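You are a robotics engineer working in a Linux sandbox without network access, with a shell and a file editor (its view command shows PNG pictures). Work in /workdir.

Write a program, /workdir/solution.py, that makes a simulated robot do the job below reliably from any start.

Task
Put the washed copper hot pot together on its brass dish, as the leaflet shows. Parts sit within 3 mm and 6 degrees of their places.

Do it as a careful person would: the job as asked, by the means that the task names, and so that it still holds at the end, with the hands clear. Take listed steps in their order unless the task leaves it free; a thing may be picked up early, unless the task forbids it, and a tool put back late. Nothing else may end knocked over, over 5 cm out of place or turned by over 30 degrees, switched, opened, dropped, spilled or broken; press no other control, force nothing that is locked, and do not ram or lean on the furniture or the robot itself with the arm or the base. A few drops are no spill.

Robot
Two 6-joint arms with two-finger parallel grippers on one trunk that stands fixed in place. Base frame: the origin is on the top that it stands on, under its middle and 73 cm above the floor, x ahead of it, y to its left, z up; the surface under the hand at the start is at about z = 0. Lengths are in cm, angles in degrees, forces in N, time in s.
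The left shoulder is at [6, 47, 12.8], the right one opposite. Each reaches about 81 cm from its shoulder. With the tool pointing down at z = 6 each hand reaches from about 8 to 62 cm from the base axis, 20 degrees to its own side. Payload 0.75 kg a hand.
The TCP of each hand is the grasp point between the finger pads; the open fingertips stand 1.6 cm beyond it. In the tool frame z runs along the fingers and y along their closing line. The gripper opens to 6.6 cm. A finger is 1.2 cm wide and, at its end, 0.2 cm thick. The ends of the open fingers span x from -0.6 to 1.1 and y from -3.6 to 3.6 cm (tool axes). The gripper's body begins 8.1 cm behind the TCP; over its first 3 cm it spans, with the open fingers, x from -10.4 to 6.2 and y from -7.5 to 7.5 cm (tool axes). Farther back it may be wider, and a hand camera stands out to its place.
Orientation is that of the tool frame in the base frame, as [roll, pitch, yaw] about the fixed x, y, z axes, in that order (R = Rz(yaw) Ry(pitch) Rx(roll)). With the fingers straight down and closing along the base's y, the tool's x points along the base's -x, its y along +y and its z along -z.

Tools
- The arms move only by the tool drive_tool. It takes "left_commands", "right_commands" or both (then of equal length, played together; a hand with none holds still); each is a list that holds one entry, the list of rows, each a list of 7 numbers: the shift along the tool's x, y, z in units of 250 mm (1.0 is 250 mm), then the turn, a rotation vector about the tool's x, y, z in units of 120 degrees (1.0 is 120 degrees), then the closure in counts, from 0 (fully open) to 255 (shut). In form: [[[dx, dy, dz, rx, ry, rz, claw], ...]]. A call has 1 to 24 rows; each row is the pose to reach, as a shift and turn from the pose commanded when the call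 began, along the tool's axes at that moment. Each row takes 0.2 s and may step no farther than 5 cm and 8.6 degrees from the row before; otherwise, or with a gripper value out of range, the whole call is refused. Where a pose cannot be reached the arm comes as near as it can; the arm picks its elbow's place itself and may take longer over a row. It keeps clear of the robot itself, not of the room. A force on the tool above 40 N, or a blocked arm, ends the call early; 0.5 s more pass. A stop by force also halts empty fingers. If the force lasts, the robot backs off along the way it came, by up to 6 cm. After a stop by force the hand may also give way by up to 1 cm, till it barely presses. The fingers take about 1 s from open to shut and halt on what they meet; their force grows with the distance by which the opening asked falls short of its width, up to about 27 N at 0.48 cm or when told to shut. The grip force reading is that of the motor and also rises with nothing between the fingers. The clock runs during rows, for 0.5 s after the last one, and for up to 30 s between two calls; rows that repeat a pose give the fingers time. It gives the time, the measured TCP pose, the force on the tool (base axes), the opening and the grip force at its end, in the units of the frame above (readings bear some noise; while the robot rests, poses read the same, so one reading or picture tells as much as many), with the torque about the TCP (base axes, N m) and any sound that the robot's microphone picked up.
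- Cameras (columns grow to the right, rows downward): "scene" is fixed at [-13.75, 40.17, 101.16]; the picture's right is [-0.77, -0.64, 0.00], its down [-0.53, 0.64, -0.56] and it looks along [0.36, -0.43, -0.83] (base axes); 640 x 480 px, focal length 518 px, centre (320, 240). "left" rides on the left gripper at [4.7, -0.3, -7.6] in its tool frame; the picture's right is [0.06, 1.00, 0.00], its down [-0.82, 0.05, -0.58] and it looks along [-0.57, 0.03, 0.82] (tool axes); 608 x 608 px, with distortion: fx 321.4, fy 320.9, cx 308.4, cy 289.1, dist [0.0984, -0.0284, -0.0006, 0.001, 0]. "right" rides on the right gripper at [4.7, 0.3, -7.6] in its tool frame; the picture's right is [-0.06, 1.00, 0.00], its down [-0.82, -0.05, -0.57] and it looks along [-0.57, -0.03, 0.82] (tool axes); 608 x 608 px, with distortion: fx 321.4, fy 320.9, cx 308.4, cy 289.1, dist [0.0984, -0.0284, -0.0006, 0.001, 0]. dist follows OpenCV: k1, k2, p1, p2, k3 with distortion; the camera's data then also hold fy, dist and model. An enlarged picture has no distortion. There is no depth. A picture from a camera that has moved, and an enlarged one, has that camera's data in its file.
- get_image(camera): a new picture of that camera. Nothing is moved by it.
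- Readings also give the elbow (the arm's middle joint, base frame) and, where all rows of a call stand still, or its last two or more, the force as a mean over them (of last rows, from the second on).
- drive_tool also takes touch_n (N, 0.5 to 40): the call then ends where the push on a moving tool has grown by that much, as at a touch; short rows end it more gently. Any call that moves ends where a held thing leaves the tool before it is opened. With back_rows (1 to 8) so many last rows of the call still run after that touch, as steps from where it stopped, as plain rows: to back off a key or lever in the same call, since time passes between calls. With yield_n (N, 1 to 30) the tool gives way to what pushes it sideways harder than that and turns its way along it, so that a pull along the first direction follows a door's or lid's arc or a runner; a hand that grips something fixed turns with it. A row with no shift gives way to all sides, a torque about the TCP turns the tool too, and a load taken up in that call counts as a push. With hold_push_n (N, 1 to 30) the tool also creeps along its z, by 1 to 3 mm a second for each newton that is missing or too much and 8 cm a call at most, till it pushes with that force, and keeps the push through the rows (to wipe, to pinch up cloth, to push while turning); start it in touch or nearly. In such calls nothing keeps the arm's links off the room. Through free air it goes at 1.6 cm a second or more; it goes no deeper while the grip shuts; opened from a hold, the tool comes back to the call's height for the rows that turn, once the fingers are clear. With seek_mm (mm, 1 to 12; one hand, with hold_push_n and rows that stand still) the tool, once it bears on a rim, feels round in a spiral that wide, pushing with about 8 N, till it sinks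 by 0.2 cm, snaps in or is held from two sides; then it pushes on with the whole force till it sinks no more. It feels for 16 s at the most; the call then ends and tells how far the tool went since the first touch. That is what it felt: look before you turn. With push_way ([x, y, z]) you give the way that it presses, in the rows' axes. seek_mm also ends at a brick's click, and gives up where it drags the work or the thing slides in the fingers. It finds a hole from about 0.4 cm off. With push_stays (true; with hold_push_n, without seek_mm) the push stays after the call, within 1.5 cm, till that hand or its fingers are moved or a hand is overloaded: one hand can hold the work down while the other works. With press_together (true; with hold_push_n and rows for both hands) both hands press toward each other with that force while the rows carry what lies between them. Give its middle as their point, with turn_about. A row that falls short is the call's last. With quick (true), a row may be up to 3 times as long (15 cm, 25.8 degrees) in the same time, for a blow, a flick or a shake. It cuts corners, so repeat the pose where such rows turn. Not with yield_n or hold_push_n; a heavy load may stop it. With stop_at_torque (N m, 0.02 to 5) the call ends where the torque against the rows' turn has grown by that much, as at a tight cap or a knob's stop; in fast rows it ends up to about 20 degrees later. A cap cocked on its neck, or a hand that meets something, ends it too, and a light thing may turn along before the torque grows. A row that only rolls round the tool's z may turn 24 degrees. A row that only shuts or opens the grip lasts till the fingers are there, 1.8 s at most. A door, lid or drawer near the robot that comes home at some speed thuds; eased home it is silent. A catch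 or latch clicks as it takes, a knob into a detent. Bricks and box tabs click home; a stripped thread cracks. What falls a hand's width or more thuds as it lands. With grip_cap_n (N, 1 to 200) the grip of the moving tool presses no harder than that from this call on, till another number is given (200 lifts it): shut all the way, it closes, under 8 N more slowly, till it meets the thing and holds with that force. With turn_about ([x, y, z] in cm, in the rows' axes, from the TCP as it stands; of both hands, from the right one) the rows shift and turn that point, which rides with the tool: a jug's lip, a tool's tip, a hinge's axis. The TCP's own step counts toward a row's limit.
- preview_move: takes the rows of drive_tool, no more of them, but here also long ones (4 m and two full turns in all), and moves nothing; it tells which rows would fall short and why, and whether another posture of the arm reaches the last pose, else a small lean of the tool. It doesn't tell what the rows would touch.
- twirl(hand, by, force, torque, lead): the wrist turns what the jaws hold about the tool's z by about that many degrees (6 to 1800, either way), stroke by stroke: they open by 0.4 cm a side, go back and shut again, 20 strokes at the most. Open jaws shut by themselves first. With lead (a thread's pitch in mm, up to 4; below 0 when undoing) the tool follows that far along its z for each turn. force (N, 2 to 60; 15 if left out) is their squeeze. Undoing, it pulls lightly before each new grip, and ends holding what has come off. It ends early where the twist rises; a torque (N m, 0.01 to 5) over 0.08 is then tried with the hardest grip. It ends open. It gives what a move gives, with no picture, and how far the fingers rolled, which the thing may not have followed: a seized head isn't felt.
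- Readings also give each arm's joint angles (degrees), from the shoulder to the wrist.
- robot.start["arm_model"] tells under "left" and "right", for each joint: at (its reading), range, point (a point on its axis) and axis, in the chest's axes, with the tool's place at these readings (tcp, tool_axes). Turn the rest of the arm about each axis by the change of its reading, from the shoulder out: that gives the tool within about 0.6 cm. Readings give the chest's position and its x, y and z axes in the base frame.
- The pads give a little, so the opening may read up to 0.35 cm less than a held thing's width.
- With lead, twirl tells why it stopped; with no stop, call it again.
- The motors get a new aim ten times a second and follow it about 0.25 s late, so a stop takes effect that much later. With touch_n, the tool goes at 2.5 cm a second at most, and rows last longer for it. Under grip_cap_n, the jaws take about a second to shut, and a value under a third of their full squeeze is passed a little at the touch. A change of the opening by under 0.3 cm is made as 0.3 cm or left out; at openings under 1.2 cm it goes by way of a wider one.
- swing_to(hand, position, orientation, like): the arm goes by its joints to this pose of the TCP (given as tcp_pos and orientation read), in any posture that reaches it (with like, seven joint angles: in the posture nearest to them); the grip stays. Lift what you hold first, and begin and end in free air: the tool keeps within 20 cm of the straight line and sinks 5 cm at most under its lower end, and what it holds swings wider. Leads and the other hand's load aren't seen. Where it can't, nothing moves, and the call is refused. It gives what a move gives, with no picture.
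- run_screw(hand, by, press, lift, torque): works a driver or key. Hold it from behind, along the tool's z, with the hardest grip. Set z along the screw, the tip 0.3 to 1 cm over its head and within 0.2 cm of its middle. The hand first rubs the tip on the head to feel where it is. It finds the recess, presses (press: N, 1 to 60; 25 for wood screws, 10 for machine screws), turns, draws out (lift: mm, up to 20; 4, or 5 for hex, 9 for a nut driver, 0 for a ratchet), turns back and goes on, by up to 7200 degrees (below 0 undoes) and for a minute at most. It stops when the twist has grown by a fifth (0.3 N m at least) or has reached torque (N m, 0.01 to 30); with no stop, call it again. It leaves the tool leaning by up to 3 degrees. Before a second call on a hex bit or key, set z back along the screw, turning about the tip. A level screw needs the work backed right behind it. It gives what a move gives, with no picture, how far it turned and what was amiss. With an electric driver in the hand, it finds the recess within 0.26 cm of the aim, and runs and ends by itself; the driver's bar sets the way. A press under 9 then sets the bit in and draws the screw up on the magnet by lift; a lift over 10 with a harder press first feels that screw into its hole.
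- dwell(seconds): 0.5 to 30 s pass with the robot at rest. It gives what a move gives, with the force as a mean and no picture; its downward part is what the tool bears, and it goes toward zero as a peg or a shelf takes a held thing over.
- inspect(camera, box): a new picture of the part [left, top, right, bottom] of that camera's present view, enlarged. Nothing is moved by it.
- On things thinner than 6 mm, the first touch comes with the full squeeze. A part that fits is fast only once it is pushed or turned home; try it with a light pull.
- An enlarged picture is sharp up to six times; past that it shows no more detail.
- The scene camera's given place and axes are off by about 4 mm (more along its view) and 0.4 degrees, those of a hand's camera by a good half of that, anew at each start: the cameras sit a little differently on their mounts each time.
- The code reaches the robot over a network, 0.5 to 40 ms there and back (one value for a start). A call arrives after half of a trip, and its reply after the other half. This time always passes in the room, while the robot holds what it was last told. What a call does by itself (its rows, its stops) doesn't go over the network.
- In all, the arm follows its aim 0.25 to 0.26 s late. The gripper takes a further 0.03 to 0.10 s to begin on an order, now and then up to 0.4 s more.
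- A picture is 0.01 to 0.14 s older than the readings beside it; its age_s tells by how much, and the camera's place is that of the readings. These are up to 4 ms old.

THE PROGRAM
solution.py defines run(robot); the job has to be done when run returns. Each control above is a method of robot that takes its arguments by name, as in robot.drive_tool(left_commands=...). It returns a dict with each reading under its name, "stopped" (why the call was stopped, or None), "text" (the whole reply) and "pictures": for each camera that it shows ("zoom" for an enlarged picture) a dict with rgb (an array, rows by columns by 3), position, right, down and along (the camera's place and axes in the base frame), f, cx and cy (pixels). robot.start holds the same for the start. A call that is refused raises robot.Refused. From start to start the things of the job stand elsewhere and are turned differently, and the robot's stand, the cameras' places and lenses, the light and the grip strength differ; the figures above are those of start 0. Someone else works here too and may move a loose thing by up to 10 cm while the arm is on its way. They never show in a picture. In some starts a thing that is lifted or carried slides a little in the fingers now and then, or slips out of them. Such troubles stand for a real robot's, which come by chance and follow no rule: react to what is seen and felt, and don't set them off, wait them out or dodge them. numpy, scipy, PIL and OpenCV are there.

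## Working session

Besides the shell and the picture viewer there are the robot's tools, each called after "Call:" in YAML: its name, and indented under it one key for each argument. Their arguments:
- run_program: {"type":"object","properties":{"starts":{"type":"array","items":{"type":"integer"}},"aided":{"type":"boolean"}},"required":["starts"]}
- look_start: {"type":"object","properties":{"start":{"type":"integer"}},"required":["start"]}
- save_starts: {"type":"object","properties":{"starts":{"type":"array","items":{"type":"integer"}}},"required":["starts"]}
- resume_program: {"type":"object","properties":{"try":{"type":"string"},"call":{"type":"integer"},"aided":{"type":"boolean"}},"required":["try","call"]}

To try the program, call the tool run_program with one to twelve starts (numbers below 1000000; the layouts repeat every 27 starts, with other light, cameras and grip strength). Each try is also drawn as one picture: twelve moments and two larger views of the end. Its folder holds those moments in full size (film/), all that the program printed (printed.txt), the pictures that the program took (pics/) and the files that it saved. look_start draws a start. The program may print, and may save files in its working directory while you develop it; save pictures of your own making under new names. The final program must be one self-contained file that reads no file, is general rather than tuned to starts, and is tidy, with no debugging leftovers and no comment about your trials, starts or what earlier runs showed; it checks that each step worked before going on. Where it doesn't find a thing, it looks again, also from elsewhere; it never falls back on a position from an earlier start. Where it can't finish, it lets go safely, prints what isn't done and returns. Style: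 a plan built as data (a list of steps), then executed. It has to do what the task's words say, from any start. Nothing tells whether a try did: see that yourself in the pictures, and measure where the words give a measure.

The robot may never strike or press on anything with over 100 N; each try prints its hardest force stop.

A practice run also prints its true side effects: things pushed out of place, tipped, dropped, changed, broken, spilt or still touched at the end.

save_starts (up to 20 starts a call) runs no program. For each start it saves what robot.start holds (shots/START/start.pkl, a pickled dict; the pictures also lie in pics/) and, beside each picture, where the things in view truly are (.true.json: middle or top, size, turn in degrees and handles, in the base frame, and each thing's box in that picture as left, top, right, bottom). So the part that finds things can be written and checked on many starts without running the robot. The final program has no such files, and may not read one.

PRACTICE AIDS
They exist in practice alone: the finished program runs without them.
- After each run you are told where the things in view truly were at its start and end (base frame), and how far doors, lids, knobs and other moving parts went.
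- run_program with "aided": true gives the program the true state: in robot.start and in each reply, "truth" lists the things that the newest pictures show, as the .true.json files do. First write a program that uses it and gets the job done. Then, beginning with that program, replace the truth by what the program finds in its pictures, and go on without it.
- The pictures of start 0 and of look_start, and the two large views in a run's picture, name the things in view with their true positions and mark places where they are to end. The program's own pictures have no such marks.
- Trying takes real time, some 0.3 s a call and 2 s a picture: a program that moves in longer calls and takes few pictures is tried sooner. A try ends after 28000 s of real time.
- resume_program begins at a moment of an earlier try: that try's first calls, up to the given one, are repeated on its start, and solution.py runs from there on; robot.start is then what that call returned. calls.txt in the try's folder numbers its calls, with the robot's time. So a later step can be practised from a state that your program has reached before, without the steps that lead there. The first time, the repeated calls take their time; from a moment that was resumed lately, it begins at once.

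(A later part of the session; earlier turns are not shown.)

Call:
run_program:
  starts: [289,307,329,334,342,345,350,351,353,360]

```text
start 289: the program ran to its end; ended at 353 s after 166 calls; force stops 0; side effects: none; picture: runs/032_start289/film.png
truly, at the start (base frame, cm): brass dish middle [29.1, 12.4, 1.7], turned 2.0 degrees; ash pan middle [22.8, -4.8, 2.1], turned -99.0 degrees; charcoal grate middle [20.6, -18.7, 1.6], turned -30.0 degrees; copper pedestal middle [47.5, 15.7, 3.8], turned 78.0 degrees; copper pot middle [40.7, -35.4, 5.8], turned -88.0 degrees; half lid middle [46.3, 30.6, 2.3], turned -38.0 degrees; half lid middle [18.3, 33.0, 2.3], turned -24.0 degrees; chimney pipe middle [27.0, -30.0, 4.1], turned -69.0 degrees; damper middle [25.8, -43.4, 2.4], turned 56.0 degrees; white prep board middle [35.5, -1.3, 0.4], turned -90.0 degrees; hot pot leaflet middle [66.9, -2.6, 13.3], turned -89.0 degrees
truly, at the end (base frame, cm): brass dish middle [29.1, 12.4, 1.7], turned 2.0 degrees; ash pan middle [29.1, 12.4, 2.7], turned -88.0 degrees; charcoal grate middle [29.1, 12.4, 4.1], turned 71.0 degrees; copper pedestal middle [29.1, 12.3, 4.4], turned 63.0 degrees; copper pot middle [33.6, -13.8, 5.8], turned -46.0 degrees; half lid middle [46.3, 30.6, 2.3], turned -38.0 degrees; half lid middle [18.3, 33.0, 2.3], turned -24.0 degrees; chimney pipe middle [27.0, -30.0, 4.1], turned -69.0 degrees; damper middle [25.8, -43.4, 2.4], turned 56.0 degrees; white prep board middle [35.5, -1.3, 0.4], turned -90.0 degrees; hot pot leaflet middle [66.9, -2.6, 13.3], turned -89.0 degrees
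, u:u + width] for k, (u, v) in zip(bins, corners)) / len(bins)
            ~~~~~~~~~~~~~~~~~~~~~~~~~~~~~~~~~~~~~~~~~~~~~~~~~~~~~~~~~~~~~~~~~~~~~~~~~~~~^~~~~~~~~~~
ZeroDivisionError: division by zero

calls 166 pics 59 wall 291 cpu 33 clock 353.2

start 307: the program ran to its end; ended at 869 s after 428 calls; force stops 0; side effects: none; picture: runs/032_start307/film.png
truly, at the start (base frame, cm): brass dish middle [34.6, 7.8, 1.7], turned 76.0 degrees; charcoal grate middle [19.8, -6.9, 1.6], turned 173.0 degrees; copper pedestal middle [46.6, 29.1, 3.8], turned -14.0 degrees; copper pot middle [39.3, -28.5, 5.8], turned 66.0 degrees; half lid middle [35.1, 50.4, 2.3], turned 24.0 degrees; half lid middle [23.8, 36.5, 2.3], turned -4.0 degrees; chimney pipe middle [12.8, -26.4, 3.7], turned -42.0 degrees; damper middle [17.4, -37.9, 2.1], turned -63.0 degrees; white prep board middle [33.4, 9.1, 0.4], turned -91.0 degrees; hot pot leaflet middle [64.2, 2.4, 13.3], turned -93.0 degrees
truly, at the end (base frame, cm): brass dish middle [34.6, 7.8, 1.7], turned 76.0 degrees; copper pedestal middle [34.7, 7.9, 4.4], turned -41.0 degrees; copper pot middle [34.6, 7.8, 11.6], turned 32.0 degrees; half lid middle [37.0, 4.1, 13.3], turned -148.0 degrees; half lid middle [32.2, 11.5, 13.3], turned 32.0 degrees; chimney pipe middle [34.5, 8.0, 17.7], turned -148.0 degrees; damper middle [34.5, 7.9, 21.8], turned 134.0 degrees
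Setback: the damper is not where it was.
The hot pot stands assembled on its dish.
calls 428 pics 159 wall 637 cpu 60 clock 868.5

start 329: the program ran to its end; ended at 788 s after 406 calls; force stops 0; side effects: none; picture: runs/032_start329/film.png
truly, at the start (base frame, cm): brass dish middle [35.5, 9.1, 1.7], turned -118.0 degrees; ash pan middle [11.6, 13.6, 1.3], turned -5.0 degrees; charcoal grate middle [15.0, -29.9, 1.2], turned 85.0 degrees; copper pedestal middle [29.8, 28.7, 3.8], turned 11.0 degrees; copper pot middle [38.9, -16.8, 5.8], turned -90.0 degrees; half lid middle [47.9, 46.9, 2.3], turned 174.0 degrees; half lid middle [23.1, 50.9, 2.3], turned 79.0 degrees; chimney pipe middle [24.5, -29.3, 4.1], turned -179.0 degrees; damper middle [20.2, -13.6, 2.4], turned -92.0 degrees; white prep board middle [34.5, 8.8, 0.4], turned -90.0 degrees; hot pot leaflet middle [65.0, 8.5, 13.3], turned -88.0 degrees
truly, at the end (base frame, cm): brass dish middle [35.5, 9.0, 1.7], turned -118.0 degrees; ash pan middle [35.5, 9.0, 2.7], turned 20.0 degrees; copper pedestal middle [35.6, 9.0, 4.4], turned 9.0 degrees; copper pot middle [35.5, 9.0, 11.6], turned 12.0 degrees; half lid middle [36.4, 4.7, 13.3], turned -168.0 degrees; half lid middle [34.6, 13.4, 13.3], turned 12.0 degrees; chimney pipe middle [35.6, 9.1, 17.7], turned -63.0 degrees; damper middle [35.6, 9.1, 21.8], turned -66.0 degrees
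Setback: the grate is not where it was.
Setback: the pot left the fingers.
Setback: the pot is turned otherwise than it seemed.
The hot pot stands assembled on its dish.
calls 406 pics 154 wall 580 cpu 60 clock 788.0

start 334: the program ran to its end; ended at 882 s after 433 calls; force stops 0; side effects: none; picture: runs/032_start334/film.png
truly, at the start (base frame, cm): brass dish middle [34.6, 7.8, 1.7], turned 76.0 degrees; ash pan middle [21.9, 24.8, 2.1], turned -124.0 degrees; charcoal grate middle [19.8, -6.9, 1.6], turned 173.0 degrees; copper pedestal middle [46.6, 29.1, 3.8], turned -14.0 degrees; copper pot middle [39.3, -28.5, 5.8], turned 66.0 degrees; half lid middle [35.1, 50.4, 2.3], turned 24.0 degrees; half lid middle [23.8, 36.5, 2.3], turned -4.0 degrees; chimney pipe middle [12.8, -26.4, 3.7], turned -42.0 degrees; damper middle [17.4, -37.9, 2.1], turned -63.0 degrees; white prep board middle [33.4, 9.1, 0.4], turned -91.0 degrees; hot pot leaflet middle [64.2, 2.4, 13.3], turned -93.0 degrees
truly, at the end (base frame, cm): brass dish middle [34.6, 7.8, 1.7], turned 76.0 degrees; ash pan middle [34.6, 7.8, 2.7], turned -120.0 degrees; copper pedestal middle [34.5, 7.8, 4.4], turned -46.0 degrees; copper pot middle [34.5, 7.8, 11.6], turned 30.0 degrees; half lid middle [36.7, 4.0, 13.3], turned -150.0 degrees; half lid middle [32.4, 11.6, 13.3], turned 30.0 degrees; chimney pipe middle [34.5, 7.8, 17.7], turned -163.0 degrees; damper middle [34.6, 7.7, 21.8], turned 127.0 degrees
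Setback: the lid 1 left the fingers.
Setback: the damper is not where it was.
The hot pot stands assembled on its dish.
calls 433 pics 156 wall 657 cpu 64 clock 882.5

start 342: the program ran to its end; ended at 831 s after 415 calls; force stops 0; side effects: none; picture: runs/032_start342/film.png
truly, at the start (base frame, cm): brass dish middle [40.8, -9.9, 1.7], turned -3.0 degrees; ash pan middle [19.0, 3.5, 2.1], turned -77.0 degrees; charcoal grate middle [20.3, -40.4, 1.6], turned -91.0 degrees; copper pedestal middle [35.4, 8.2, 3.8], turned -136.0 degrees; copper pot middle [41.6, -35.0, 5.8], turned -93.0 degrees; half lid middle [39.9, 30.5, 2.3], turned 161.0 degrees; half lid middle [19.2, 22.2, 2.3], turned -64.0 degrees; chimney pipe middle [20.5, -8.9, 4.1], turned 60.0 degrees; damper middle [16.6, -22.0, 2.2], turned 121.0 degrees
truly, at the end (base frame, cm): brass dish middle [40.8, -9.8, 1.7], turned -3.0 degrees; ash pan middle [40.9, -9.8, 2.7], turned -115.0 degrees; copper pedestal middle [40.9, -9.8, 4.4], turned 169.0 degrees; copper pot middle [40.8, -9.8, 11.6], turned 19.0 degrees; half lid middle [42.3, -13.9, 13.3], turned -161.0 degrees; half lid middle [39.3, -5.6, 13.3], turned 20.0 degrees; chimney pipe middle [40.9, -9.8, 17.7], turned 49.0 degrees; damper middle [40.9, -9.8, 21.8], turned -21.0 degrees
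The hot pot stands assembled on its dish.
calls 415 pics 140 wall 610 cpu 52 clock 831.5

start 345: the program ran to its end; ended at 767 s after 385 calls; force stops 0; side effects: none; picture: runs/032_start345/film.png
truly, at the start (base frame, cm): brass dish middle [30.2, -10.6, 1.7], turned 170.0 degrees; ash pan middle [20.0, 10.1, 2.1], turned -89.0 degrees; charcoal grate middle [8.8, -26.4, 0.8], turned 57.0 degrees; copper pedestal middle [47.7, -3.5, 3.8], turned -17.0 degrees; copper pot middle [42.3, -42.2, 5.8], turned -76.0 degrees; half lid middle [43.2, 13.4, 2.3], turned -155.0 degrees; half lid middle [19.1, 25.0, 2.3], turned 172.0 degrees; chimney pipe middle [24.8, -54.7, 4.1], turned -76.0 degrees; damper middle [16.9, -37.3, 2.1], turned 90.0 degrees; white prep board middle [35.3, -12.0, 0.4], turned -89.0 degrees
truly, at the end (base frame, cm): brass dish middle [30.2, -10.6, 1.7], turned 170.0 degrees; copper pedestal middle [30.1, -10.6, 4.4], turned -20.0 degrees; copper pot middle [30.2, -10.6, 11.6], turned 46.0 degrees; half lid middle [27.0, -7.6, 13.3], turned 46.0 degrees; half lid middle [33.3, -13.7, 13.3], turned -134.0 degrees; chimney pipe middle [30.3, -10.6, 17.7], turned 74.0 degrees; damper middle [30.3, -10.5, 21.8], turned -62.0 degrees; white prep board middle [35.3, -12.0, 0.4], turned -89.0 degrees
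Setback: the pipe left the fingers.
The hot pot stands assembled on its dish.
calls 385 pics 133 wall 561 cpu 51 clock 766.7

start 350: the program ran to its end; ended at 770 s after 382 calls; force stops 0; side effects: none; picture: runs/032_start350/film.png
truly, at the start (base frame, cm): brass dish middle [37.7, -9.7, 1.7], turned 56.0 degrees; ash pan middle [8.1, -12.8, 1.3], turned 115.0 degrees; charcoal grate middle [17.1, -10.2, 1.4], turned -54.0 degrees; copper pedestal middle [35.6, 8.3, 3.8], turned -1.0 degrees; copper pot middle [40.0, -36.5, 5.8], turned -90.0 degrees; half lid middle [50.9, 22.4, 2.3], turned -65.0 degrees; half lid middle [27.8, 27.1, 2.3], turned -136.0 degrees; chimney pipe middle [25.5, -37.2, 4.1], turned 5.0 degrees; damper middle [24.4, -27.9, 2.4], turned -134.0 degrees; white prep board middle [35.5, -11.0, 0.4], turned -90.0 degrees; hot pot leaflet middle [66.4, -9.7, 13.3], turned -89.0 degrees
truly, at the end (base frame, cm): brass dish middle [37.7, -9.7, 1.7], turned 56.0 degrees; ash pan middle [37.8, -9.6, 2.7], turned 70.0 degrees; copper pedestal middle [37.7, -9.6, 4.4], turned -66.0 degrees; copper pot middle [37.6, -9.5, 11.6], turned -53.0 degrees; half lid middle [41.1, -6.9, 13.3], turned -53.0 degrees; half lid middle [34.2, -12.2, 13.3], turned 128.0 degrees; chimney pipe middle [37.7, -9.6, 17.7], turned 27.0 degrees; damper middle [37.6, -9.6, 21.8], turned -37.0 degrees; white prep board middle [35.5, -11.0, 0.4], turned -90.0 degrees
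The hot pot stands assembled on its dish.
calls 382 pics 140 wall 600 cpu 56 clock 770.4

start 351: the program ran to its end; ended at 691 s after 351 calls; force stops 0; side effects: none; picture: runs/032_start351/film.png
truly, at the start (base frame, cm): brass dish middle [43.1, -15.2, 1.7], turned -90.0 degrees; ash pan middle [19.3, -2.8, 2.1], turned -56.0 degrees; charcoal grate middle [23.2, -29.6, 1.6], turned -54.0 degrees; copper pedestal middle [39.0, 0.8, 3.8], turned -48.0 degrees; copper pot middle [36.6, -50.9, 5.8], turned 1.0 degrees; half lid middle [49.8, 22.4, 2.3], turned 83.0 degrees; half lid middle [19.3, 22.4, 2.3], turned -163.0 degrees; chimney pipe middle [25.6, -18.6, 4.1], turned 153.0 degrees; damper middle [15.8, -62.5, 1.6], turned 100.0 degrees; hot pot leaflet middle [67.1, -29.2, 13.3], turned -89.0 degrees; white prep board middle [35.5, -14.1, 0.4], turned -89.0 degrees
truly, at the end (base frame, cm): brass dish middle [43.1, -15.2, 1.7], turned -90.0 degrees; copper pedestal middle [43.1, -15.3, 4.4], turned -56.0 degrees; copper pot middle [43.2, -15.3, 11.6], turned 27.0 degrees; half lid middle [41.2, -11.3, 13.3], turned 26.0 degrees; half lid middle [45.0, -19.3, 13.3], turned -154.0 degrees; chimney pipe middle [43.0, -15.3, 17.7], turned 148.0 degrees; damper middle [43.0, -15.2, 21.8], turned -38.0 degrees; white prep board middle [35.5, -14.1, 0.4], turned -89.0 degrees
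The hot pot stands assembled on its dish.
calls 351 pics 130 wall 523 cpu 48 clock 690.5

start 353: the program ran to its end; ended at 776 s after 386 calls; force stops 0; side effects: none; picture: runs/032_start353/film.png
truly, at the start (base frame, cm): brass dish middle [43.8, -1.6, 1.7], turned 78.0 degrees; ash pan middle [18.0, 25.6, 2.1], turned 125.0 degrees; charcoal grate middle [24.8, 2.5, 1.6], turned 138.0 degrees; copper pedestal middle [42.8, 18.7, 3.8], turned -107.0 degrees; copper pot middle [42.0, -30.4, 5.8], turned 77.0 degrees; half lid middle [42.0, 35.2, 2.3], turned 40.0 degrees; half lid middle [27.2, 34.2, 2.3], turned -89.0 degrees; chimney pipe middle [19.2, -9.3, 4.1], turned -24.0 degrees; damper middle [16.8, -19.4, 2.1], turned 133.0 degrees; white prep board middle [35.1, -0.2, 0.4], turned -89.0 degrees; hot pot leaflet middle [66.9, -8.0, 13.3], turned -92.0 degrees
truly, at the end (base frame, cm): brass dish middle [43.8, -1.6, 1.7], turned 78.0 degrees; copper pedestal middle [43.9, -1.6, 4.4], turned -64.0 degrees; copper pot middle [43.8, -1.6, 11.6], turned 134.0 degrees; half lid middle [40.7, -4.7, 13.3], turned 135.0 degrees; half lid middle [46.9, 1.5, 13.3], turned -46.0 degrees; chimney pipe middle [43.9, -1.5, 17.7], turned -132.0 degrees; damper middle [43.8, -1.5, 21.8], turned 0.0 degrees
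The hot pot stands assembled on its dish.
calls 386 pics 142 wall 618 cpu 49 clock 776.0

start 360: the program ran to its end; ended at 834 s after 414 calls; force stops 0; side effects: none; picture: runs/032_start360/film.png
truly, at the start (base frame, cm): brass dish middle [35.6, 6.6, 1.7], turned 98.0 degrees; ash pan middle [17.5, -0.3, 1.9], turned 166.0 degrees; charcoal grate middle [17.4, 13.5, 1.3], turned 173.0 degrees; copper pedestal middle [43.6, 24.5, 3.8], turned 25.0 degrees; copper pot middle [40.5, -15.1, 5.8], turned -90.0 degrees; half lid middle [43.3, 46.4, 2.3], turned -179.0 degrees; half lid middle [24.8, 38.4, 2.3], turned -68.0 degrees; chimney pipe middle [26.5, -11.1, 4.1], turned 30.0 degrees; damper middle [20.4, -36.4, 2.2], turned -48.0 degrees; white prep board middle [36.0, 10.4, 0.4], turned -90.0 degrees; hot pot leaflet middle [67.3, 7.1, 13.3], turned -89.0 degrees
truly, at the end (base frame, cm): brass dish middle [35.6, 6.6, 1.7], turned 98.0 degrees; copper pedestal middle [35.7, 6.7, 4.4], turned -1.0 degrees; copper pot middle [35.7, 6.8, 11.6], turned -55.0 degrees; half lid middle [32.1, 4.2, 13.3], turned 125.0 degrees; half lid middle [39.3, 9.3, 13.3], turned -56.0 degrees; chimney pipe middle [35.7, 6.7, 17.7], turned 18.0 degrees; damper middle [35.6, 6.6, 21.8], turned 120.0 degrees
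Setback: the pot was not seen over its seat.
The hot pot stands assembled on its dish.
calls 414 pics 152 wall 633 cpu 59 clock 833.5
```

```bash
cd /workdir && ls && wc -l src/*.py && cat src/35_search.py
```

```text
__pycache__
dev
pics
runs
shots
solution.py
src
start0
   98 src/10_geometry.py
  141 src/20_shapes.py
  109 src/25_parts.py
  158 src/30_vision.py
  114 src/35_search.py
   83 src/40_belief.py
  209 src/50_arm.py
  284 src/60_world.py
  156 src/70_sight.py
  398 src/80_job.py
 1750 total


def edge_maps(picture, level):
    """For eight directions, how well each pixel of the shrunken picture lies on an edge across it."""
    if level not in picture.maps:
        scale = 2 ** (-level / 2)
        small = cv2.resize(picture.rgb.astype(np.float32), None, fx=scale, fy=scale, interpolation=cv2.INTER_AREA)
        small = cv2.GaussianBlur(small, (0, 0), 0.7)
        dx, dy = (cv2.Sobel(small, cv2.CV_32F, i, 1 - i, scale=1 / 8) for i in (1, 0))
        floor = 2 * picture.grain * scale + 0.02 * small.mean(axis=2)
        maps = []
        for c, s, _ in about(2, np.arange(8) * 22.5)[..., 0].astype(np.float32):
            across, lengthwise = norm(dx * c + dy * s, axis=2), norm(dx * s - dy * c, axis=2)
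            beside = [cv2.warpAffine(across, np.float32([[1, 0, k * c], [0, 1, k * s]]), across.shape[::-1]) for k in (-1, 1)]
            clear = np.maximum(across - 1.5 * lengthwise - 0.5 * floor, 0) * (across >= np.maximum(*beside))
            lines = (3.2 * cv2.GaussianBlur(clear / (clear + floor), (0, 0), 1.1)).clip(0, 1)
            maps.append(np.pad(lines - 0.6 * cv2.GaussianBlur(lines, (0, 0), 4), 60))
        picture.maps[level] = maps
    return picture.maps[level]


def scan(picture, camera, shape, rests, floor, allowed):
    """Slides the shape's edges over the picture, in each resting turn. Returns (score, pose) of the likely places."""
    eye, found = camera[:3, 3], []

    def resting(pixel, R):
        ray = camera[:3, :3] @ np.r_[(pixel - picture.centre) / picture.focal, 1]
        height = floor - ((shape.skin - shape.middle) @ R[2]).min()
        depth = (height - eye[2]) / min(ray[2], -1e-3)
        return pose(R, eye + depth * ray - R @ shape.middle), depth

    cells = np.ceil(picture.size / picture.focal / 0.26).astype(int)
    size = picture.size / cells
    for cell in product(*map(range, cells)):
        middle = (np.array(cell) + 0.5) * size
        T, depth = resting(middle, np.eye(3))
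        zoom = picture.focal[0] / max(depth, 1e-3)
        if not 8 < depth < 2.3 * eye[2] or zoom * shape.radius < 7 or not allowed(T[:3, 3], 0.3 * depth):
            continue
        level = max(0, int(round(2 * np.log2(zoom * shape.radius ** 0.75 / 11))))
        scale, maps = 2 ** (-level / 2), edge_maps(picture, level)
        low = np.floor((middle - size / 2) * scale).astype(int)
        width, height = np.minimum(np.ceil(size * scale).astype(int) + 1, np.array(maps[0].shape[::-1]) - 120 - low)
        for R in rests:
            view = inv(camera) @ resting(middle, R)[0]
            points, tangents = shape.edges(inv(view)[:3, 3], 3.5 / (zoom * scale))
            pixels = picture.project(apply(view, points))
            way = picture.project(apply(view, points + 0.01 * tangents)) - pixels
            bins = np.rint(np.degrees(np.arctan2(way[:, 0], -way[:, 1])) / 22.5).astype(int) % 8
            corners = np.rint((pixels - middle) * scale).astype(int).clip(-60, 60) + low + 60
            score = sum(maps[k][v:v + height, u:u + width] for k, (u, v) in zip(bins, corners)) / len(bins)
            rows, columns = np.nonzero((score >= cv2.dilate(score, np.ones((11, 11)))) & (score > 0.13))
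            for i in np.argsort(-score[rows, columns])[:5]:
                T = resting((low + [columns[i], rows[i]] + 0.5) / scale - 0.5, R)[0]
                if allowed(apply(T, shape.middle), 0):
                    found.append((float(score[rows[i], columns[i]]), T))
    return sorted(found, key=lambda item: -item[0])


def likeness(picture, camera, kind, found, screens):
    """From 0 to 1, how surely a fit shows a part of that kind: by its edges, its silhouette and its colour."""
    shape, look, view = SHAPES[kind], LOOKS[kind], inv(camera) @ found.T
    if found.share < 0.45:
        return 0.0
    eye, depth = inv(view)[:3, 3], apply(view, shape.middle)[2]

    def rays(where):
        return np.c_[(where - picture.centre) / picture.focal, np.ones(len(where))]

    def covered(where):
        return shape.hides(apply(inv(view), rays(where) * (depth + 2 * shape.span)), eye)

    pixels, normals, motion, _ = outline(picture, camera, shape, found.T, screens)
    rim = covered(pixels + 1.5 * normals) != covered(pixels - 1.5 * normals)
    low, high = pixels.min(axis=0, initial=np.inf), pixels.max(axis=0, initial=0)
    if rim.sum() < 10:
        return 0.0
    silhouette = pull(*picture.peaks(pixels[rim], normals[rim], 4), motion[rim], np.zeros(6), 1.3)[0].mean()
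    grid = low + (high - low) * np.array(list(product(np.linspace(-0.2, 1.2, 22), repeat=2)))
    grid = grid[picture.inside(grid) & ~screened(apply(camera, rays(grid) * depth), camera[:3, 3], screens)]
    within = covered(grid)
    if min(within.sum(), (~within).sum()) < 10:
        return 0.0
    red, yellow, light = (tint[0] for tint in picture.tints(grid[None]))
    matches = {"brass": (yellow > 0.3) & (yellow > 1.7 * red), "copper": (red > 0.22) & (yellow < 1.7 * red),
               "black": (np.hypot(red, yellow) < 0.25) & (light < np.percentile(light[~within], 70) - 0.25)}
    score = (found.support + silhouette) / 2 * min(1, matches[look.colour][within].mean() / look.share)
    if look.plain:
        radius, height = look.plain
        face = np.vstack(Lathe.rings([(radius * k, height) for k in (0.3, 0.7, 1)], 0.5)[0])
        shade = np.log(picture.sample(picture.smooth, picture.project(apply(view, face))[None])[0].mean(axis=1) + 3)
        score *= np.mean(abs(shade - np.median(shade)) < 0.25)
    return score


def handle_yaw(picture, camera, shape, T, screens):
    """By how many degrees the brass handles stand off where T has them, or None if the picture leaves that open."""
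    yaws, eye, along = np.arange(-90, 90), camera[:3, 3], np.linspace(0.15, 1, 7)[:, None]
    turned = T @ pose(about(2, yaws))
    points = apply(turned, np.vstack([a + along * (b - a) for a, b in shape.bars]))
    ends = apply(turned, np.repeat(shape.bars[:, 0], len(along), axis=0))
    across = 0.65 * unit(np.cross(points - ends, eye - points))
    pixels = picture.project(apply(inv(camera), [points, points + across, points - across]))
    seen = picture.inside(pixels).all(axis=0)
    seen[seen] = ~screened(points[seen], eye, screens + [(shape, T)])
    red, yellow, _ = np.array([picture.tints(each) for each in pixels]).swapaxes(0, 1)
    brass = yellow - 1.5 * red
    ridge = ((brass[0] - brass[1:].max(axis=0)) / 0.25).clip(0, 1) * (yellow[0] > np.maximum(0.15, 1.4 * red[0]))
    score = gaussian_filter1d((seen * (ridge - 0.2)).sum(axis=1), 1.5, mode="wrap")
    best = score.argmax()
    before, here, after = score.take(best + np.arange(-1, 2), mode="wrap")
    if here < 8 + score[abs(wrap(yaws - yaws[best], 180)) > 15].max(initial=0):
        return None
    return yaws[best] + 0.5 * (after - before) / max(2 * here - before - after, 1e-6)
```

```bash
cd /workdir && cat src/70_sight.py
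```

```text
# ---------------------------------------------------------------- looking

def rests(kind, fallen):
    """The turns in which a part may rest: standing, leaning on the board's edge, or after a fall."""
    if not SHAPES[kind].round:
        return about(2, np.arange(0, 360, 20))
    if fallen:
        return np.vstack([about(2, YAWS) @ about(1, 90), about(2, YAWS[::3]) @ about(1, 24), [np.eye(3)]])
    return about(1, np.array(LOOKS[kind].tilts))


def mirrored(T, pivot, eye):
    """The other pose in which a disc round the pivot shows the eye the same ellipse."""
    axis, ray = T[:3, 2], unit(eye - pivot)
    return pose(swing(axis, 2 * (axis @ ray) * ray - axis), pivot) @ shifted(T, -pivot)


def on_table(point, margin):
    return -margin - 5 < point[0] < 56 + margin and abs(point[1]) < 78 + margin


def around(centre, radius):
    return lambda point, margin: norm((point - centre)[:2]) < radius + margin


class Sight:
    """Takes pictures and brings what they show into the belief. A camera is named by its arm, or None."""

    def __init__(self, robot, belief, planner):
        self.robot, self.belief, self.planner = robot, belief, planner
        self.vacant = []    # places where a close look showed nothing
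        self.scene = Frame(belief, camera_pose(robot.start["pictures"]["scene"]), spread(0.55, 0.4))
        for arm in planner.arms:
            if arm.opening > OPEN - 0.1:
                picture = self.wrap(arm, robot.start["pictures"][arm.side])
                self.measure(picture, arm.tool, FINGER_EDGES, spread(0.02, 0.1), [], need=0.5)

    def wrap(self, arm, data):
        picture = Picture(data)
        read = arm.reading @ arm.mount if arm else camera_pose(self.robot.start["pictures"]["scene"])
        picture.arm, picture.eye, picture.offset = arm, arm.camera if arm else self.scene, inv(read) @ picture.pose
        return picture

    def snap(self, arm, centre=None, radius=0):
        """A picture, enlarged round a sphere if one is given."""
        name = arm.side if arm else "scene"
        lens, box = self.robot.start["pictures"][name], None
        size = np.array(lens["rgb"].shape[1::-1])
        if centre is not None:
            local = apply(inv((arm.camera if arm else self.scene).T), centre)
            ray = local[:2] / max(local[2], 1)
            k1, k2 = lens.get("dist", (0, 0))[:2]
            middle = ray * (1 + k1 * (ray @ ray) + k2 * (ray @ ray) ** 2) * lens["f"] + [lens["cx"], lens["cy"]]
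            half = max(radius / max(local[2], 1) * lens["f"] * np.sqrt(1 + ray @ ray), size.min() / 12)
            if half < 0.36 * size.min() or not arm:
                half = min(half, 0.3 * size.max()) * size / size.max() if not arm else half
                middle = middle.clip(half, size - half)
                box = [float(v) for v in (*(middle - half), *(middle + half))]
        try:
            reply = self.robot.inspect(camera=name, box=box) if box else self.robot.get_image(camera=name)
        except self.robot.Refused as refusal:
            raise Trouble(f"a picture of the {name} camera was refused: {refusal}")
        return self.wrap(arm, reply["pictures"]["zoom" if box else name])

    def screens(self, viewer, *skip):
        """Whatever may stand between that camera and a thing."""
        screens = [(thing.shape, thing.T) for thing in self.planner.known(*skip)]
        for arm in self.planner.arms:
            screens += arm.fingers() + ([] if arm is viewer else [(arm.body(2 * len(FINGER_BALLS)), np.eye(4))])
        return screens

    def measure(self, picture, frame, shape, blur, screens, need=0.3, scales=(1, 0.4, 0), learn=True):
        prior = self.belief.doubt(frame, picture.eye) + blur
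        found = fit(picture, picture.eye.T @ picture.offset, shape, frame.T, prior, screens, scales)
        if learn and found.good(need):
            self.belief.learn(frame, picture.eye, prior, step_between(frame.T, found.T), found.info)
        return found

    def track(self, picture, thing, jump=None, need=0.3, **options):
        """Fits a thing near where it is believed to be, or a jump away if it clearly fits better there."""
        ray = thing.middle - picture.eye.T[:3, 3]
        blur = spread(0.012 + 0.3 * norm(ray) / picture.focal[0], 0.35)
        blur[:3, :3] += np.outer(ray, ray) * (0.02 / thing.shape.radius) ** 2
        screens = self.screens(picture.arm, thing)
        if jump is not None:
            near, far = (self.measure(picture, thing, thing.shape, blur + k * jump, screens, learn=False) for k in (0, 1))
            if far.good(1.2 * need) and far.share > 0.25 and near.support < 0.8 * far.support:
                thing.loosen(jump)
        found = self.measure(picture, thing, thing.shape, blur, screens, need, **options)
        if thing.kind == "pot" and found.good() and not thing.parent:
            self.gauge(picture, thing, least=5)
        return found

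    def gauge(self, picture, pot, least):
        """Turns the pot as its handles show, if they are off by at least so much. Returns whether they were seen."""
        yaw = handle_yaw(picture, picture.eye.T @ picture.offset, pot.shape, pot.T, self.screens(picture.arm, pot))
        if yaw is not None and abs(yaw) >= least:
            pot.local = pot.local @ pose(about(2, yaw))
            pot.loosen(spread(0, 0, 10))
            self.belief.impose(pot, np.zeros(6), spread(100, 1000, 0.5), picture.eye)
        return yaw is not None

    def review(self, picture, *skip, **options):
        """Tracks the known things in a picture, those that look largest first. Returns their fits."""
        view = inv(picture.eye.T @ picture.offset)
        places = {thing: apply(view, thing.middle) for thing in self.planner.known(*skip)}
        things = [thing for thing, p in places.items() if 4 < p[2] and picture.inside(picture.project(p), 0)]
        things.sort(key=lambda thing: norm(places[thing]) / thing.shape.radius)
        return {thing: self.track(picture, thing, **options) for thing in things}

    def matches(self, picture, kind, floor, fallen, allowed):
        """(likeness, pose from the camera) of the places where the picture may show a part of that kind."""
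        camera, shape, screens = picture.eye.T @ picture.offset, SHAPES[kind], self.screens(picture.arm)
        screens += [(Balls(np.c_[bars.mean(axis=1), np.full(len(bars), 1.2)]), T)
                    for bars, T in ((thing.shape.bars, thing.T) for thing in self.planner.known())]
        cov, tried, fits = spread((0.4, 0.4, 0.35), 7 if shape.radius < 5 else 2, 12), [], []
        for _, T in scan(picture, camera, shape, rests(kind, fallen), floor, allowed):
            middle = apply(T, shape.middle)
            if len(tried) < 8 and sum(norm(middle - other) < 1.5 for other in tried) < 1 + fallen \
                    and not screened(middle[None] + UP, camera[:3, 3], screens)[0]:
                tried.append(middle)
                fits.append(fit(picture, camera, shape, T, cov, screens))
                twin = mirrored(fits[-1].T, apply(fits[-1].T, shape.middle), camera[:3, 3])
                if kind == "damper" and fits[-1].good() and angle(twin[:3, 2], UP) < 45:
                    fits.append(fit(picture, camera, shape, twin, cov, screens))
        return [(likeness(picture, camera, kind, found, screens), inv(picture.eye.T) @ found.T) for found in fits]

    def discover(self, pictures, floor=0.6, fallen=False, allowed=on_table):
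        """Takes up the lost things that the pictures surely show, the large ones first."""
        for large in True, False:
            kinds = sorted({thing.kind for thing in self.planner.lost() if (thing.shape.radius > 5) == large})
            rated = [(*match, kind, picture) for kind in kinds for picture in pictures
                     for match in self.matches(picture, kind, floor, fallen, allowed)]
            for score, view, kind, picture in sorted(rated, key=lambda item: -item[0]):
                T = picture.eye.T @ view
                thing = next((each for each in self.planner.lost() if each.kind == kind), None)
                middle = apply(T, SHAPES[kind].middle)
                if not thing or score < LOOKS[kind].sure or any(norm(middle - place) < 1.5 for place in self.vacant):
                    continue
                rivals = [each for each in self.planner.known() if not each.parent and not thing.dropped
                          and norm((each.middle - middle)[:2]) < max(each.core, thing.core)]
                if all(large and each.shape.radius < 5 for each in rivals):
                    for each in rivals:
                        each.known = False
                    self.adopt(picture, thing, T)

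    def adopt(self, picture, thing, T):
        cov = spread((8, 8, 0.45), 6 if thing.shape.radius < 5 else 2, 10)
        thing.reset(T, cov)
        thing.known, thing.dropped, thing.in_scene = True, False, picture.arm is None
        self.track(picture, thing, scales=(0, 0))
        if thing.kind == "dish":
            tilt = turn_of(swing(thing.T[:3, 2], UP))
            self.belief.impose(thing, np.r_[0, 0, BOARD - thing.T[2, 3], tilt], spread((100, 100, 0.04), 0.15, 1000))
```

```bash
cd /workdir && cat src/80_job.py
```

```text
# ---------------------------------------------------------------- the job

TILES = [np.array([29.0, y, 0]) for y in (-52, -20, 12, 44)]
SPOTS = [np.array([x, y, 0.0]) for x, y in ((30, 38), (30, -38), (22, 10), (22, -10), (42, 18), (42, -18), (14, 28), (14, -28),
                                            (42, 52), (42, -52), (18, -62), (18, 62))]
SLIDE = spread(0.5, 7)
NUDGE = spread((0.9, 0.9, 0.15), 3, 6)
PATIENCE = 7


class Job:
    def __init__(self, robot):
        belief = Belief()
        self.arms = [Arm(robot, belief, side) for side in ("left", "right")]
        self.things = {name: Thing(belief, name) for name in ["dish"] + [step.part for step in PLAN]}
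        self.planner = Planner(self.arms, self.things)
        self.sight = Sight(robot, belief, self.planner)
        self.built, self.uncalibrated = [], list(self.arms)

    # moving about

    def travel(self, arm, goal):
        arm.follow(self.planner.route(arm, goal))

    def park(self, arm):
        home = pose(DOWN, arm.shoulder[:3, 3] + [21, 0, 13])
        if norm(arm.tool.T[:3, 3] - home[:3, 3]) > 3:
            self.travel(arm, home)

    def rise(self, arm, height):
        """Lifts the hand straight up, as far as it reaches."""
        poses = arm.line(shifted(arm.tool.T, height * UP), 0.2)
        q = arm.solve(poses)
        within = np.isfinite(arm.strain(q))
        beyond = np.maximum.accumulate(~within & np.maximum.accumulate(within) | arm.overstretched(q))
        if not beyond[0]:
            arm.follow(poses[~beyond])

    def face(self, arm, target, distance, elevation, screens, baseline=None):
        """Brings an empty hand's camera to look at the target. Returns whether there was a way."""
        for tool in self.planner.vantages(arm, target, distance, elevation, screens, baseline)[:4]:
            try:
                route = self.planner.route(arm, tool)
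            except Trouble:
                continue
            arm.follow(route)
            arm.grip(OPEN)
            return True
        return False

    # finding things

    def overlook(self, arm, spot, elevation=55):
        """A picture of a spot from well above it, taken into the belief; none if the arm finds no way."""
        self.park(self.planner.other(arm))
        if not self.face(arm, spot, 40, elevation, []):
            return []
        picture = self.sight.snap(arm)
        self.sight.review(picture)
        return [picture]

    def survey(self):
        """Checks that the loose things lie where they did, and searches for those that do not."""
        for arm in self.arms:
            self.park(arm)
        pictures = [self.sight.snap(None, tile, 32) for tile in TILES]
        fits = [self.sight.review(picture, *self.stack()[1:], learn=False) for picture in pictures]
        for thing in self.planner.known():
            own = [each[thing] for each in fits if thing in each]
            if any(found.good() for found in own):
                thing.in_scene = thing.in_scene or any(found.good(0.45) and found.share > 0.8 for found in own)
            elif thing.in_scene and any(found.share > 0.8 for found in own):
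                thing.known = False
        self.sight.discover(pictures)
        while self.uncalibrated and self.things["dish"].known:
            self.sight.discover(self.overlook(self.uncalibrated[0], self.things["dish"].T[:3, 3]))
            self.uncalibrated.pop(0)
        for thing in self.planner.lost():
            if thing.last is not None:
                self.search_near(thing)
        for spot, far in [(spot, far) for far in (False, True) for spot in SPOTS]:
            if self.planner.lost():
                pictures = self.overlook(self.arms[int(spot[1] < 0) ^ far], spot)
                for fallen in (False, True)[:1 + any(thing.last is not None for thing in self.planner.lost())]:
                    self.sight.discover(pictures, fallen=fallen)
        missing = self.planner.lost()
        if missing:
            self.sight.vacant = []
            for thing in self.planner.known(*self.stack()):
                self.lose(thing)
            raise Trouble("not found: " + ", ".join(thing.name for thing in missing))

    def search_near(self, thing):
        """Looks round the place where a thing was last, from both sides; a dropped one may lie on the stack."""
        place = thing.last * [1, 1, 0]
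        floors = [0.6] + thing.dropped * [self.top(each) for each in self.stack() if each.kind in ("dish", "grate", "lid")]
        for arm in sorted(self.arms, key=lambda arm: norm(arm.shoulder[:3, 3] - place)):
            pictures = [] if thing.known else self.overlook(arm, place)
            for fallen, floor in product((False, True)[:1 + thing.dropped], floors):
                area = around(place, 30) if floor < BOARD else around(self.things["dish"].middle, 8)
                self.sight.discover(pictures, floor, fallen, area)

    def lose(self, thing, dropped=False):
        thing.known, thing.dropped = False, dropped
        thing.reset(thing.T, spread(1, 1))

    # checking the stack

    def stack(self):
        return [self.things["dish"]] + [self.things[step.part] for step in self.built]

    @staticmethod
    def top(thing):
        return thing.T[2, 3] + thing.shape.lathes[0].profile[:, 1].max()

    def seat(self, step):
        return self.things[step.on].T @ pose(about(2, step.yaw or 0), step.rise * UP)

    def misfit(self, step):
        """How far the part is from its seat: sideways, and in height or tilt at its rim."""
        thing = self.things[step.part]
        miss = inv(self.seat(step)) @ thing.T
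        aside = norm(miss[:2, 3]) + (0 if step.yaw is None else 0.3 * thing.shape.radius * abs(miss[1, 0]))
        return aside, abs(miss[2, 3]) + thing.shape.radius * np.radians(angle(miss[:3, 2], UP))

    def sits(self, step):
        aside, height = self.misfit(step)
        return aside < 0.3 and height < 0.3 + 0.01 * self.things[step.part].shape.radius

    def watch(self, arms, step):
        """Measures a part against the stack with those arms' cameras. Returns the stacked parts found missing."""
        thing, base, dish = self.things[step.part], self.things[step.on], self.things["dish"]
        centre = (thing.middle + base.middle) / 2
        radius = max(each.shape.span + norm(each.middle - centre) for each in (thing, base))
        thing.loosen(spread(0.1, 1.2))
        dish.loosen(spread((0.05, 0.05, 0), 0, 0.3))
        marks = sorted((each for each in self.stack() if each is not thing), key=lambda each: (each is not base, -each.core))
        fits, part_seen, need = {each: [] for each in marks}, False, LOOKS[thing.kind].faint
        for arm in arms:
            picture = self.sight.snap(arm, centre, radius)
            for each in marks:
                fits[each].append(self.sight.track(picture, each))
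            part_seen |= self.sight.track(picture, thing, None if part_seen else SLIDE, need).good(need)
        if not any(found.good() for own in fits.values() for found in own):
            self.lose(dish)
            raise Trouble(f"the {base.name} is not where it was")
        if not part_seen:
            if not any(arm.held is thing for arm in self.arms):
                self.lose(thing, dropped=True)
            raise Trouble(f"the {thing.name} was not seen over its seat")
        return [each for each, own in fits.items()
                if any(found.share > 0.45 for found in own) and not any(found.good(0.15) for found in own)]

    def strike_off(self, gone):
        """Takes parts that have left their seats off the list of those done."""
        for step in list(self.built):
            thing = self.things[step.part]
            if thing in gone and not any(other.on == step.part for other in self.built):
                print(f"Setback: the {thing.name} has left its seat.")
                self.built.remove(step)
                self.lose(thing, dropped=True)

    def gauge_pot(self):
        """Finds from above how the seated pot is turned, since the lids meet along its handles."""
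        pot = self.things["pot"]
        lidded = any(thing.parent is pot for thing in self.things.values())
        arms = sorted(self.arms, key=lambda arm: norm(arm.shoulder[:3, 3] - pot.middle))
        for elevation, arm in product((60, 80, 45), arms):
            self.park(self.planner.other(arm))
            if self.face(arm, pot.middle, 32, elevation, [], pot.T[:3, 0]):
                picture = self.sight.snap(arm, pot.middle, pot.shape.span + 2)
                if self.sight.track(picture, pot, NUDGE).good() and self.sight.gauge(picture, pot, 5 * lidded) or lidded:
                    return
        raise Trouble("the pot's handles were not seen")

    # handling parts

    def spot(self, arm, thing):
        picture, before = self.sight.snap(arm), thing.T
        thing.loosen(spread(0.15, 1.5))
        if not self.sight.track(picture, thing, NUDGE).good():
            self.lose(thing)
            self.sight.discover([picture], fallen=True, allowed=around(thing.middle, 4))
            self.sight.vacant += [thing.middle] * (not thing.known)
            raise Trouble(f"the {thing.name} is not where it was")
        self.sight.review(picture, thing)
        if angle(before[:3, 0], thing.T[:3, 0]) > 20:
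            raise Trouble(f"the {thing.name} is turned otherwise than it seemed")

    def pick(self, arm, thing, grasp):
        grip, tool = thing.grip, thing.T @ grasp
        clear = (thing.shape.skin[:, 2].max() - grip.low + 1.3) * UP
        self.planner.tried.append((arm, tool))
        self.park(self.planner.other(arm))
        self.travel(arm, self.planner.hover(arm, thing, tool, clear[2]))
        arm.grip(OPEN)
        self.spot(arm, thing)
        for _ in range(3):
            above = shifted(thing.T @ grasp, clear)
            arm.settle(above, within=0.2)
            self.spot(arm, thing)
            if norm(shifted(thing.T @ grasp, clear)[:3, 3] - above[:3, 3]) < 0.5:
                break
        arm.grip(grip.room)
        tool = thing.T @ grasp
        arm.settle(shifted(tool, clear), within=0.2)
        arm.glide(tool, 0.12)
        if arm.height_over(tool) < 0.7:
            arm.settle(tool, within=0.13, tries=2)
        if arm.height_over(tool) < 0.5:
            arm.grip(0)
        if not arm.holds(thing):
            arm.grip(grip.room)
            self.lose(thing)
            raise Trouble(f"the fingers did not close on the {thing.name}")
        thing.reset(inv(grasp), spread(0.2, 3), arm.tool)
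        arm.held, thing.in_scene = thing, False
        self.rise(arm, 3)
        arm.settle(shifted(tool, 3 * UP), within=0.4)

    def place(self, arm, step, seat):
        """Lowers the held part into its seat, a pose in the frame of the part below, and checks that it sits."""
        thing, base, helper = self.things[step.part], self.things[step.on], self.planner.other(arm)
        wide, high, low = step.aside, step.high, step.low

        def tool(aside, up):
            T = base.T @ seat @ pose(p=(0, aside, up)) @ inv(thing.local)
            q = arm.solve(T)
            if np.isinf(arm.strain(q)) or arm.overstretched(q):
                raise Trouble(f"the {thing.name} cannot be brought to its seat in this grip")
            return T

        def align():
            for _ in range(4):
                arm.settle(tool(0, low), thing.local[:3, 3])
                self.watch(eyes, step)
                miss = apply(tool(0, low) @ thing.local, thing.shape.skin) - apply(thing.T, thing.shape.skin)
                if norm(miss[:, :2], axis=1).max() < 0.2 and abs(miss[:, 2]).max() < 0.45:
                    return

        self.travel(arm, tool(wide, high))
        target = (base.T @ seat)[:3, 3] + UP
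        screens = [screen for screen in self.sight.screens(helper, thing, *self.stack()) if not isinstance(screen[0], Block)]
        eyes = [helper] * self.face(helper, target, 24, 28, screens, unit(arm.camera.T[:3, 3] - target)) + [arm]
        self.watch(eyes, step)
        arm.settle(tool(wide, high), thing.local[:3, 3], within=0.2)
        arm.glide(tool(wide / 3, low + 1), 0.25)
        for _ in range(5):
            align()
            heights = [np.inf]
            for push in 0.25, 0.7, 1.2:
                arm.glide(shifted(tool(0, 0), -push * UP), 0.06)
                heights.append(arm.height_over(tool(0, 0)))
                if not 0.15 < heights[-1] < heights[-2] - 0.04:
                    break
            self.watch(eyes, step)
            if self.misfit(step)[1] < 0.3 + 0.02 * thing.shape.radius:
                break
            slope = (inv(base.T) @ thing.T)[2, 0]
            if step.yaw is not None and abs(slope) > 0.055:
                base.spin(1.3 * np.sign(slope))     # a lid's raised corner lies on a tab of the pot
            else:
                seat[:2, 3] -= 0.11 * unit((inv(base.T) @ thing.T)[:2, 3])
            arm.glide(tool(0, low), 0.15)
        else:
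            raise Trouble(f"the {thing.name} did not go down into its seat")
        self.centre(arm, step, eyes, shifted(tool(0, 0), -0.1 * UP))
        self.release(arm, base)
        for _ in range(2):
            gone = self.watch(eyes, step)
            if self.sits(step):
                local = pose(about(2, heading(thing.local[:3, 0])), (*thing.local[:2, 3], step.rise))
                thing.reset(local, spread((0.04, 0.04, 0.04), 0.25, 0.5), base)
                self.built.append(step)
                return self.strike_off(gone)
        raise Trouble(f"the {thing.name} does not sit right")

    def centre(self, arm, step, eyes, tool):
        """Eases a part that is down in its seat toward the dish's axis, so that the seats' play does not add up."""
        for _ in range(2):
            seat, axis, at = (T[:3, 3] * [1, 1, 0] for T in (self.seat(step), self.things["dish"].T, arm.held.T))
            miss = seat + unit(axis - seat) * min(norm(axis - seat), 0.12) - at
            if norm(miss) < 0.12:
                return
            tool = shifted(tool, 0.8 * miss)
            arm.glide(tool, 0.06)
            self.watch(eyes, step)

    def set_down(self, arm, goal):
        thing = arm.held
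        self.travel(arm, shifted(goal, 3 * UP) @ inv(thing.local))
        picture = self.sight.snap(arm)
        self.sight.track(picture, thing, SLIDE)
        self.sight.review(picture, thing)
        arm.settle(shifted(goal, 1.5 * UP) @ inv(thing.local), thing.local[:3, 3], within=0.3)
        arm.glide(shifted(goal, -0.8 * UP) @ inv(thing.local), 0.1)
        self.release(arm, None)

    def release(self, arm, base):
        thing, arm.held = arm.held, None
        thing.reset(inv(base.T) @ thing.T if base else thing.T, spread(0.15, 2) if base else spread(0.5, 3), base)
        arm.grip(thing.grip.room)
        self.rise(arm, thing.shape.skin[:, 2].max() - thing.grip.low + 2)
        arm.grip(OPEN)

    def let_go(self, arm):
        """Lowers what is held onto whatever lies beneath it."""
        drops = np.outer(np.arange(0, 40, 0.2), UP)
        skins = apply(arm.held.T, arm.held.shape.skin) - drops[:, None]
        touching = clearance(skins, self.planner.obstacles(arm.held)).min(axis=1) < 0.3
        try:
            arm.glide(shifted(arm.tool.T, -drops[touching.argmax()]), 0.1)
        finally:
            self.release(arm, None)

    def match_lids(self, step):
        """Gives each lid the side of the pot that is easier for it."""
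        first, second = self.things["lid 1"], self.things["lid 2"]
        sources = [self.planner.source_costs(lid) for lid in (first, second)]
        seats = [self.planner.seat_costs(first, step, self.seat(step) @ pose(about(2, yaw))) for yaw in (0, 180)]
        costs = np.minimum([[self.planner.transfer_cost(source, seat) for seat in seats] for source in sources], 200)
        if np.trace(costs[::-1]) < np.trace(costs):
            first.name, second.name = second.name, first.name
            self.things.update({lid.name: lid for lid in (first, second)})

    def assemble(self, step):
        if step.yaw is not None:
            self.gauge_pot()
            if not any(self.things[name].parent for name in ("lid 1", "lid 2")):
                self.match_lids(step)
        thing = self.things[step.part]
        for _ in range(3):
            arm, grasp, goal, final = self.planner.leg(thing, step, self.seat(step))
            seat = inv(self.things[step.on].T) @ goal
            self.pick(arm, thing, grasp)
            if final:
                return self.place(arm, step, seat)
            self.set_down(arm, goal)
        raise Trouble(f"found no grip to bring the {thing.name} to its seat")

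    def recover(self):
        """Frees both hands: what is still held is set down on the board."""
        for arm in self.arms:
            if arm.held and not arm.holds(arm.held):
                self.lose(arm.held, dropped=True)
                arm.held = None
            if arm.held:
                self.rise(arm, 3.5)
                self.set_down(arm, self.planner.resting_place(arm))
            else:
                arm.grip(max(arm.opening, 2))
                if self.planner.hemmed_in(arm):
                    self.rise(arm, 6)
                arm.grip(OPEN)

    def execute(self, plan):
        """Works through the steps, and after a setback frees the hands, looks again and tries anew."""
        self.planner.setbacks = 0
        while self.planner.setbacks < PATIENCE and len(self.built) < len(plan):
            try:
                if self.planner.setbacks:
                    self.recover()
                self.survey()
                self.assemble(next(step for step in plan if step not in self.built))
                self.planner.setbacks, self.planner.tried, self.sight.vacant = 0, [], []
            except Trouble as trouble:
                print(f"Setback: {trouble}.")
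                self.planner.setbacks += 1
        return [step for step in plan if step not in self.built]

    def leave(self):
        """Frees the hands and takes them away from the work."""
        for attempt in range(6):
            try:
                for arm in self.arms:
                    if arm.held and attempt > 2:
                        self.let_go(arm)
                if self.planner.setbacks:
                    self.recover()
                for arm in self.arms:
                    self.park(arm)
                return
            except Trouble as trouble:
                print(f"Setback: {trouble}.")
                self.planner.setbacks += 1
        print("Not done: the hands are not back at rest.")


def run(robot):
    job = Job(robot)
    undone = job.execute(PLAN)
    job.leave()
    for step in undone:
        print(f"Not done: the {step.part} is not on the {step.on}.")
    if not undone:
        print("The hot pot stands assembled on its dish.")
```

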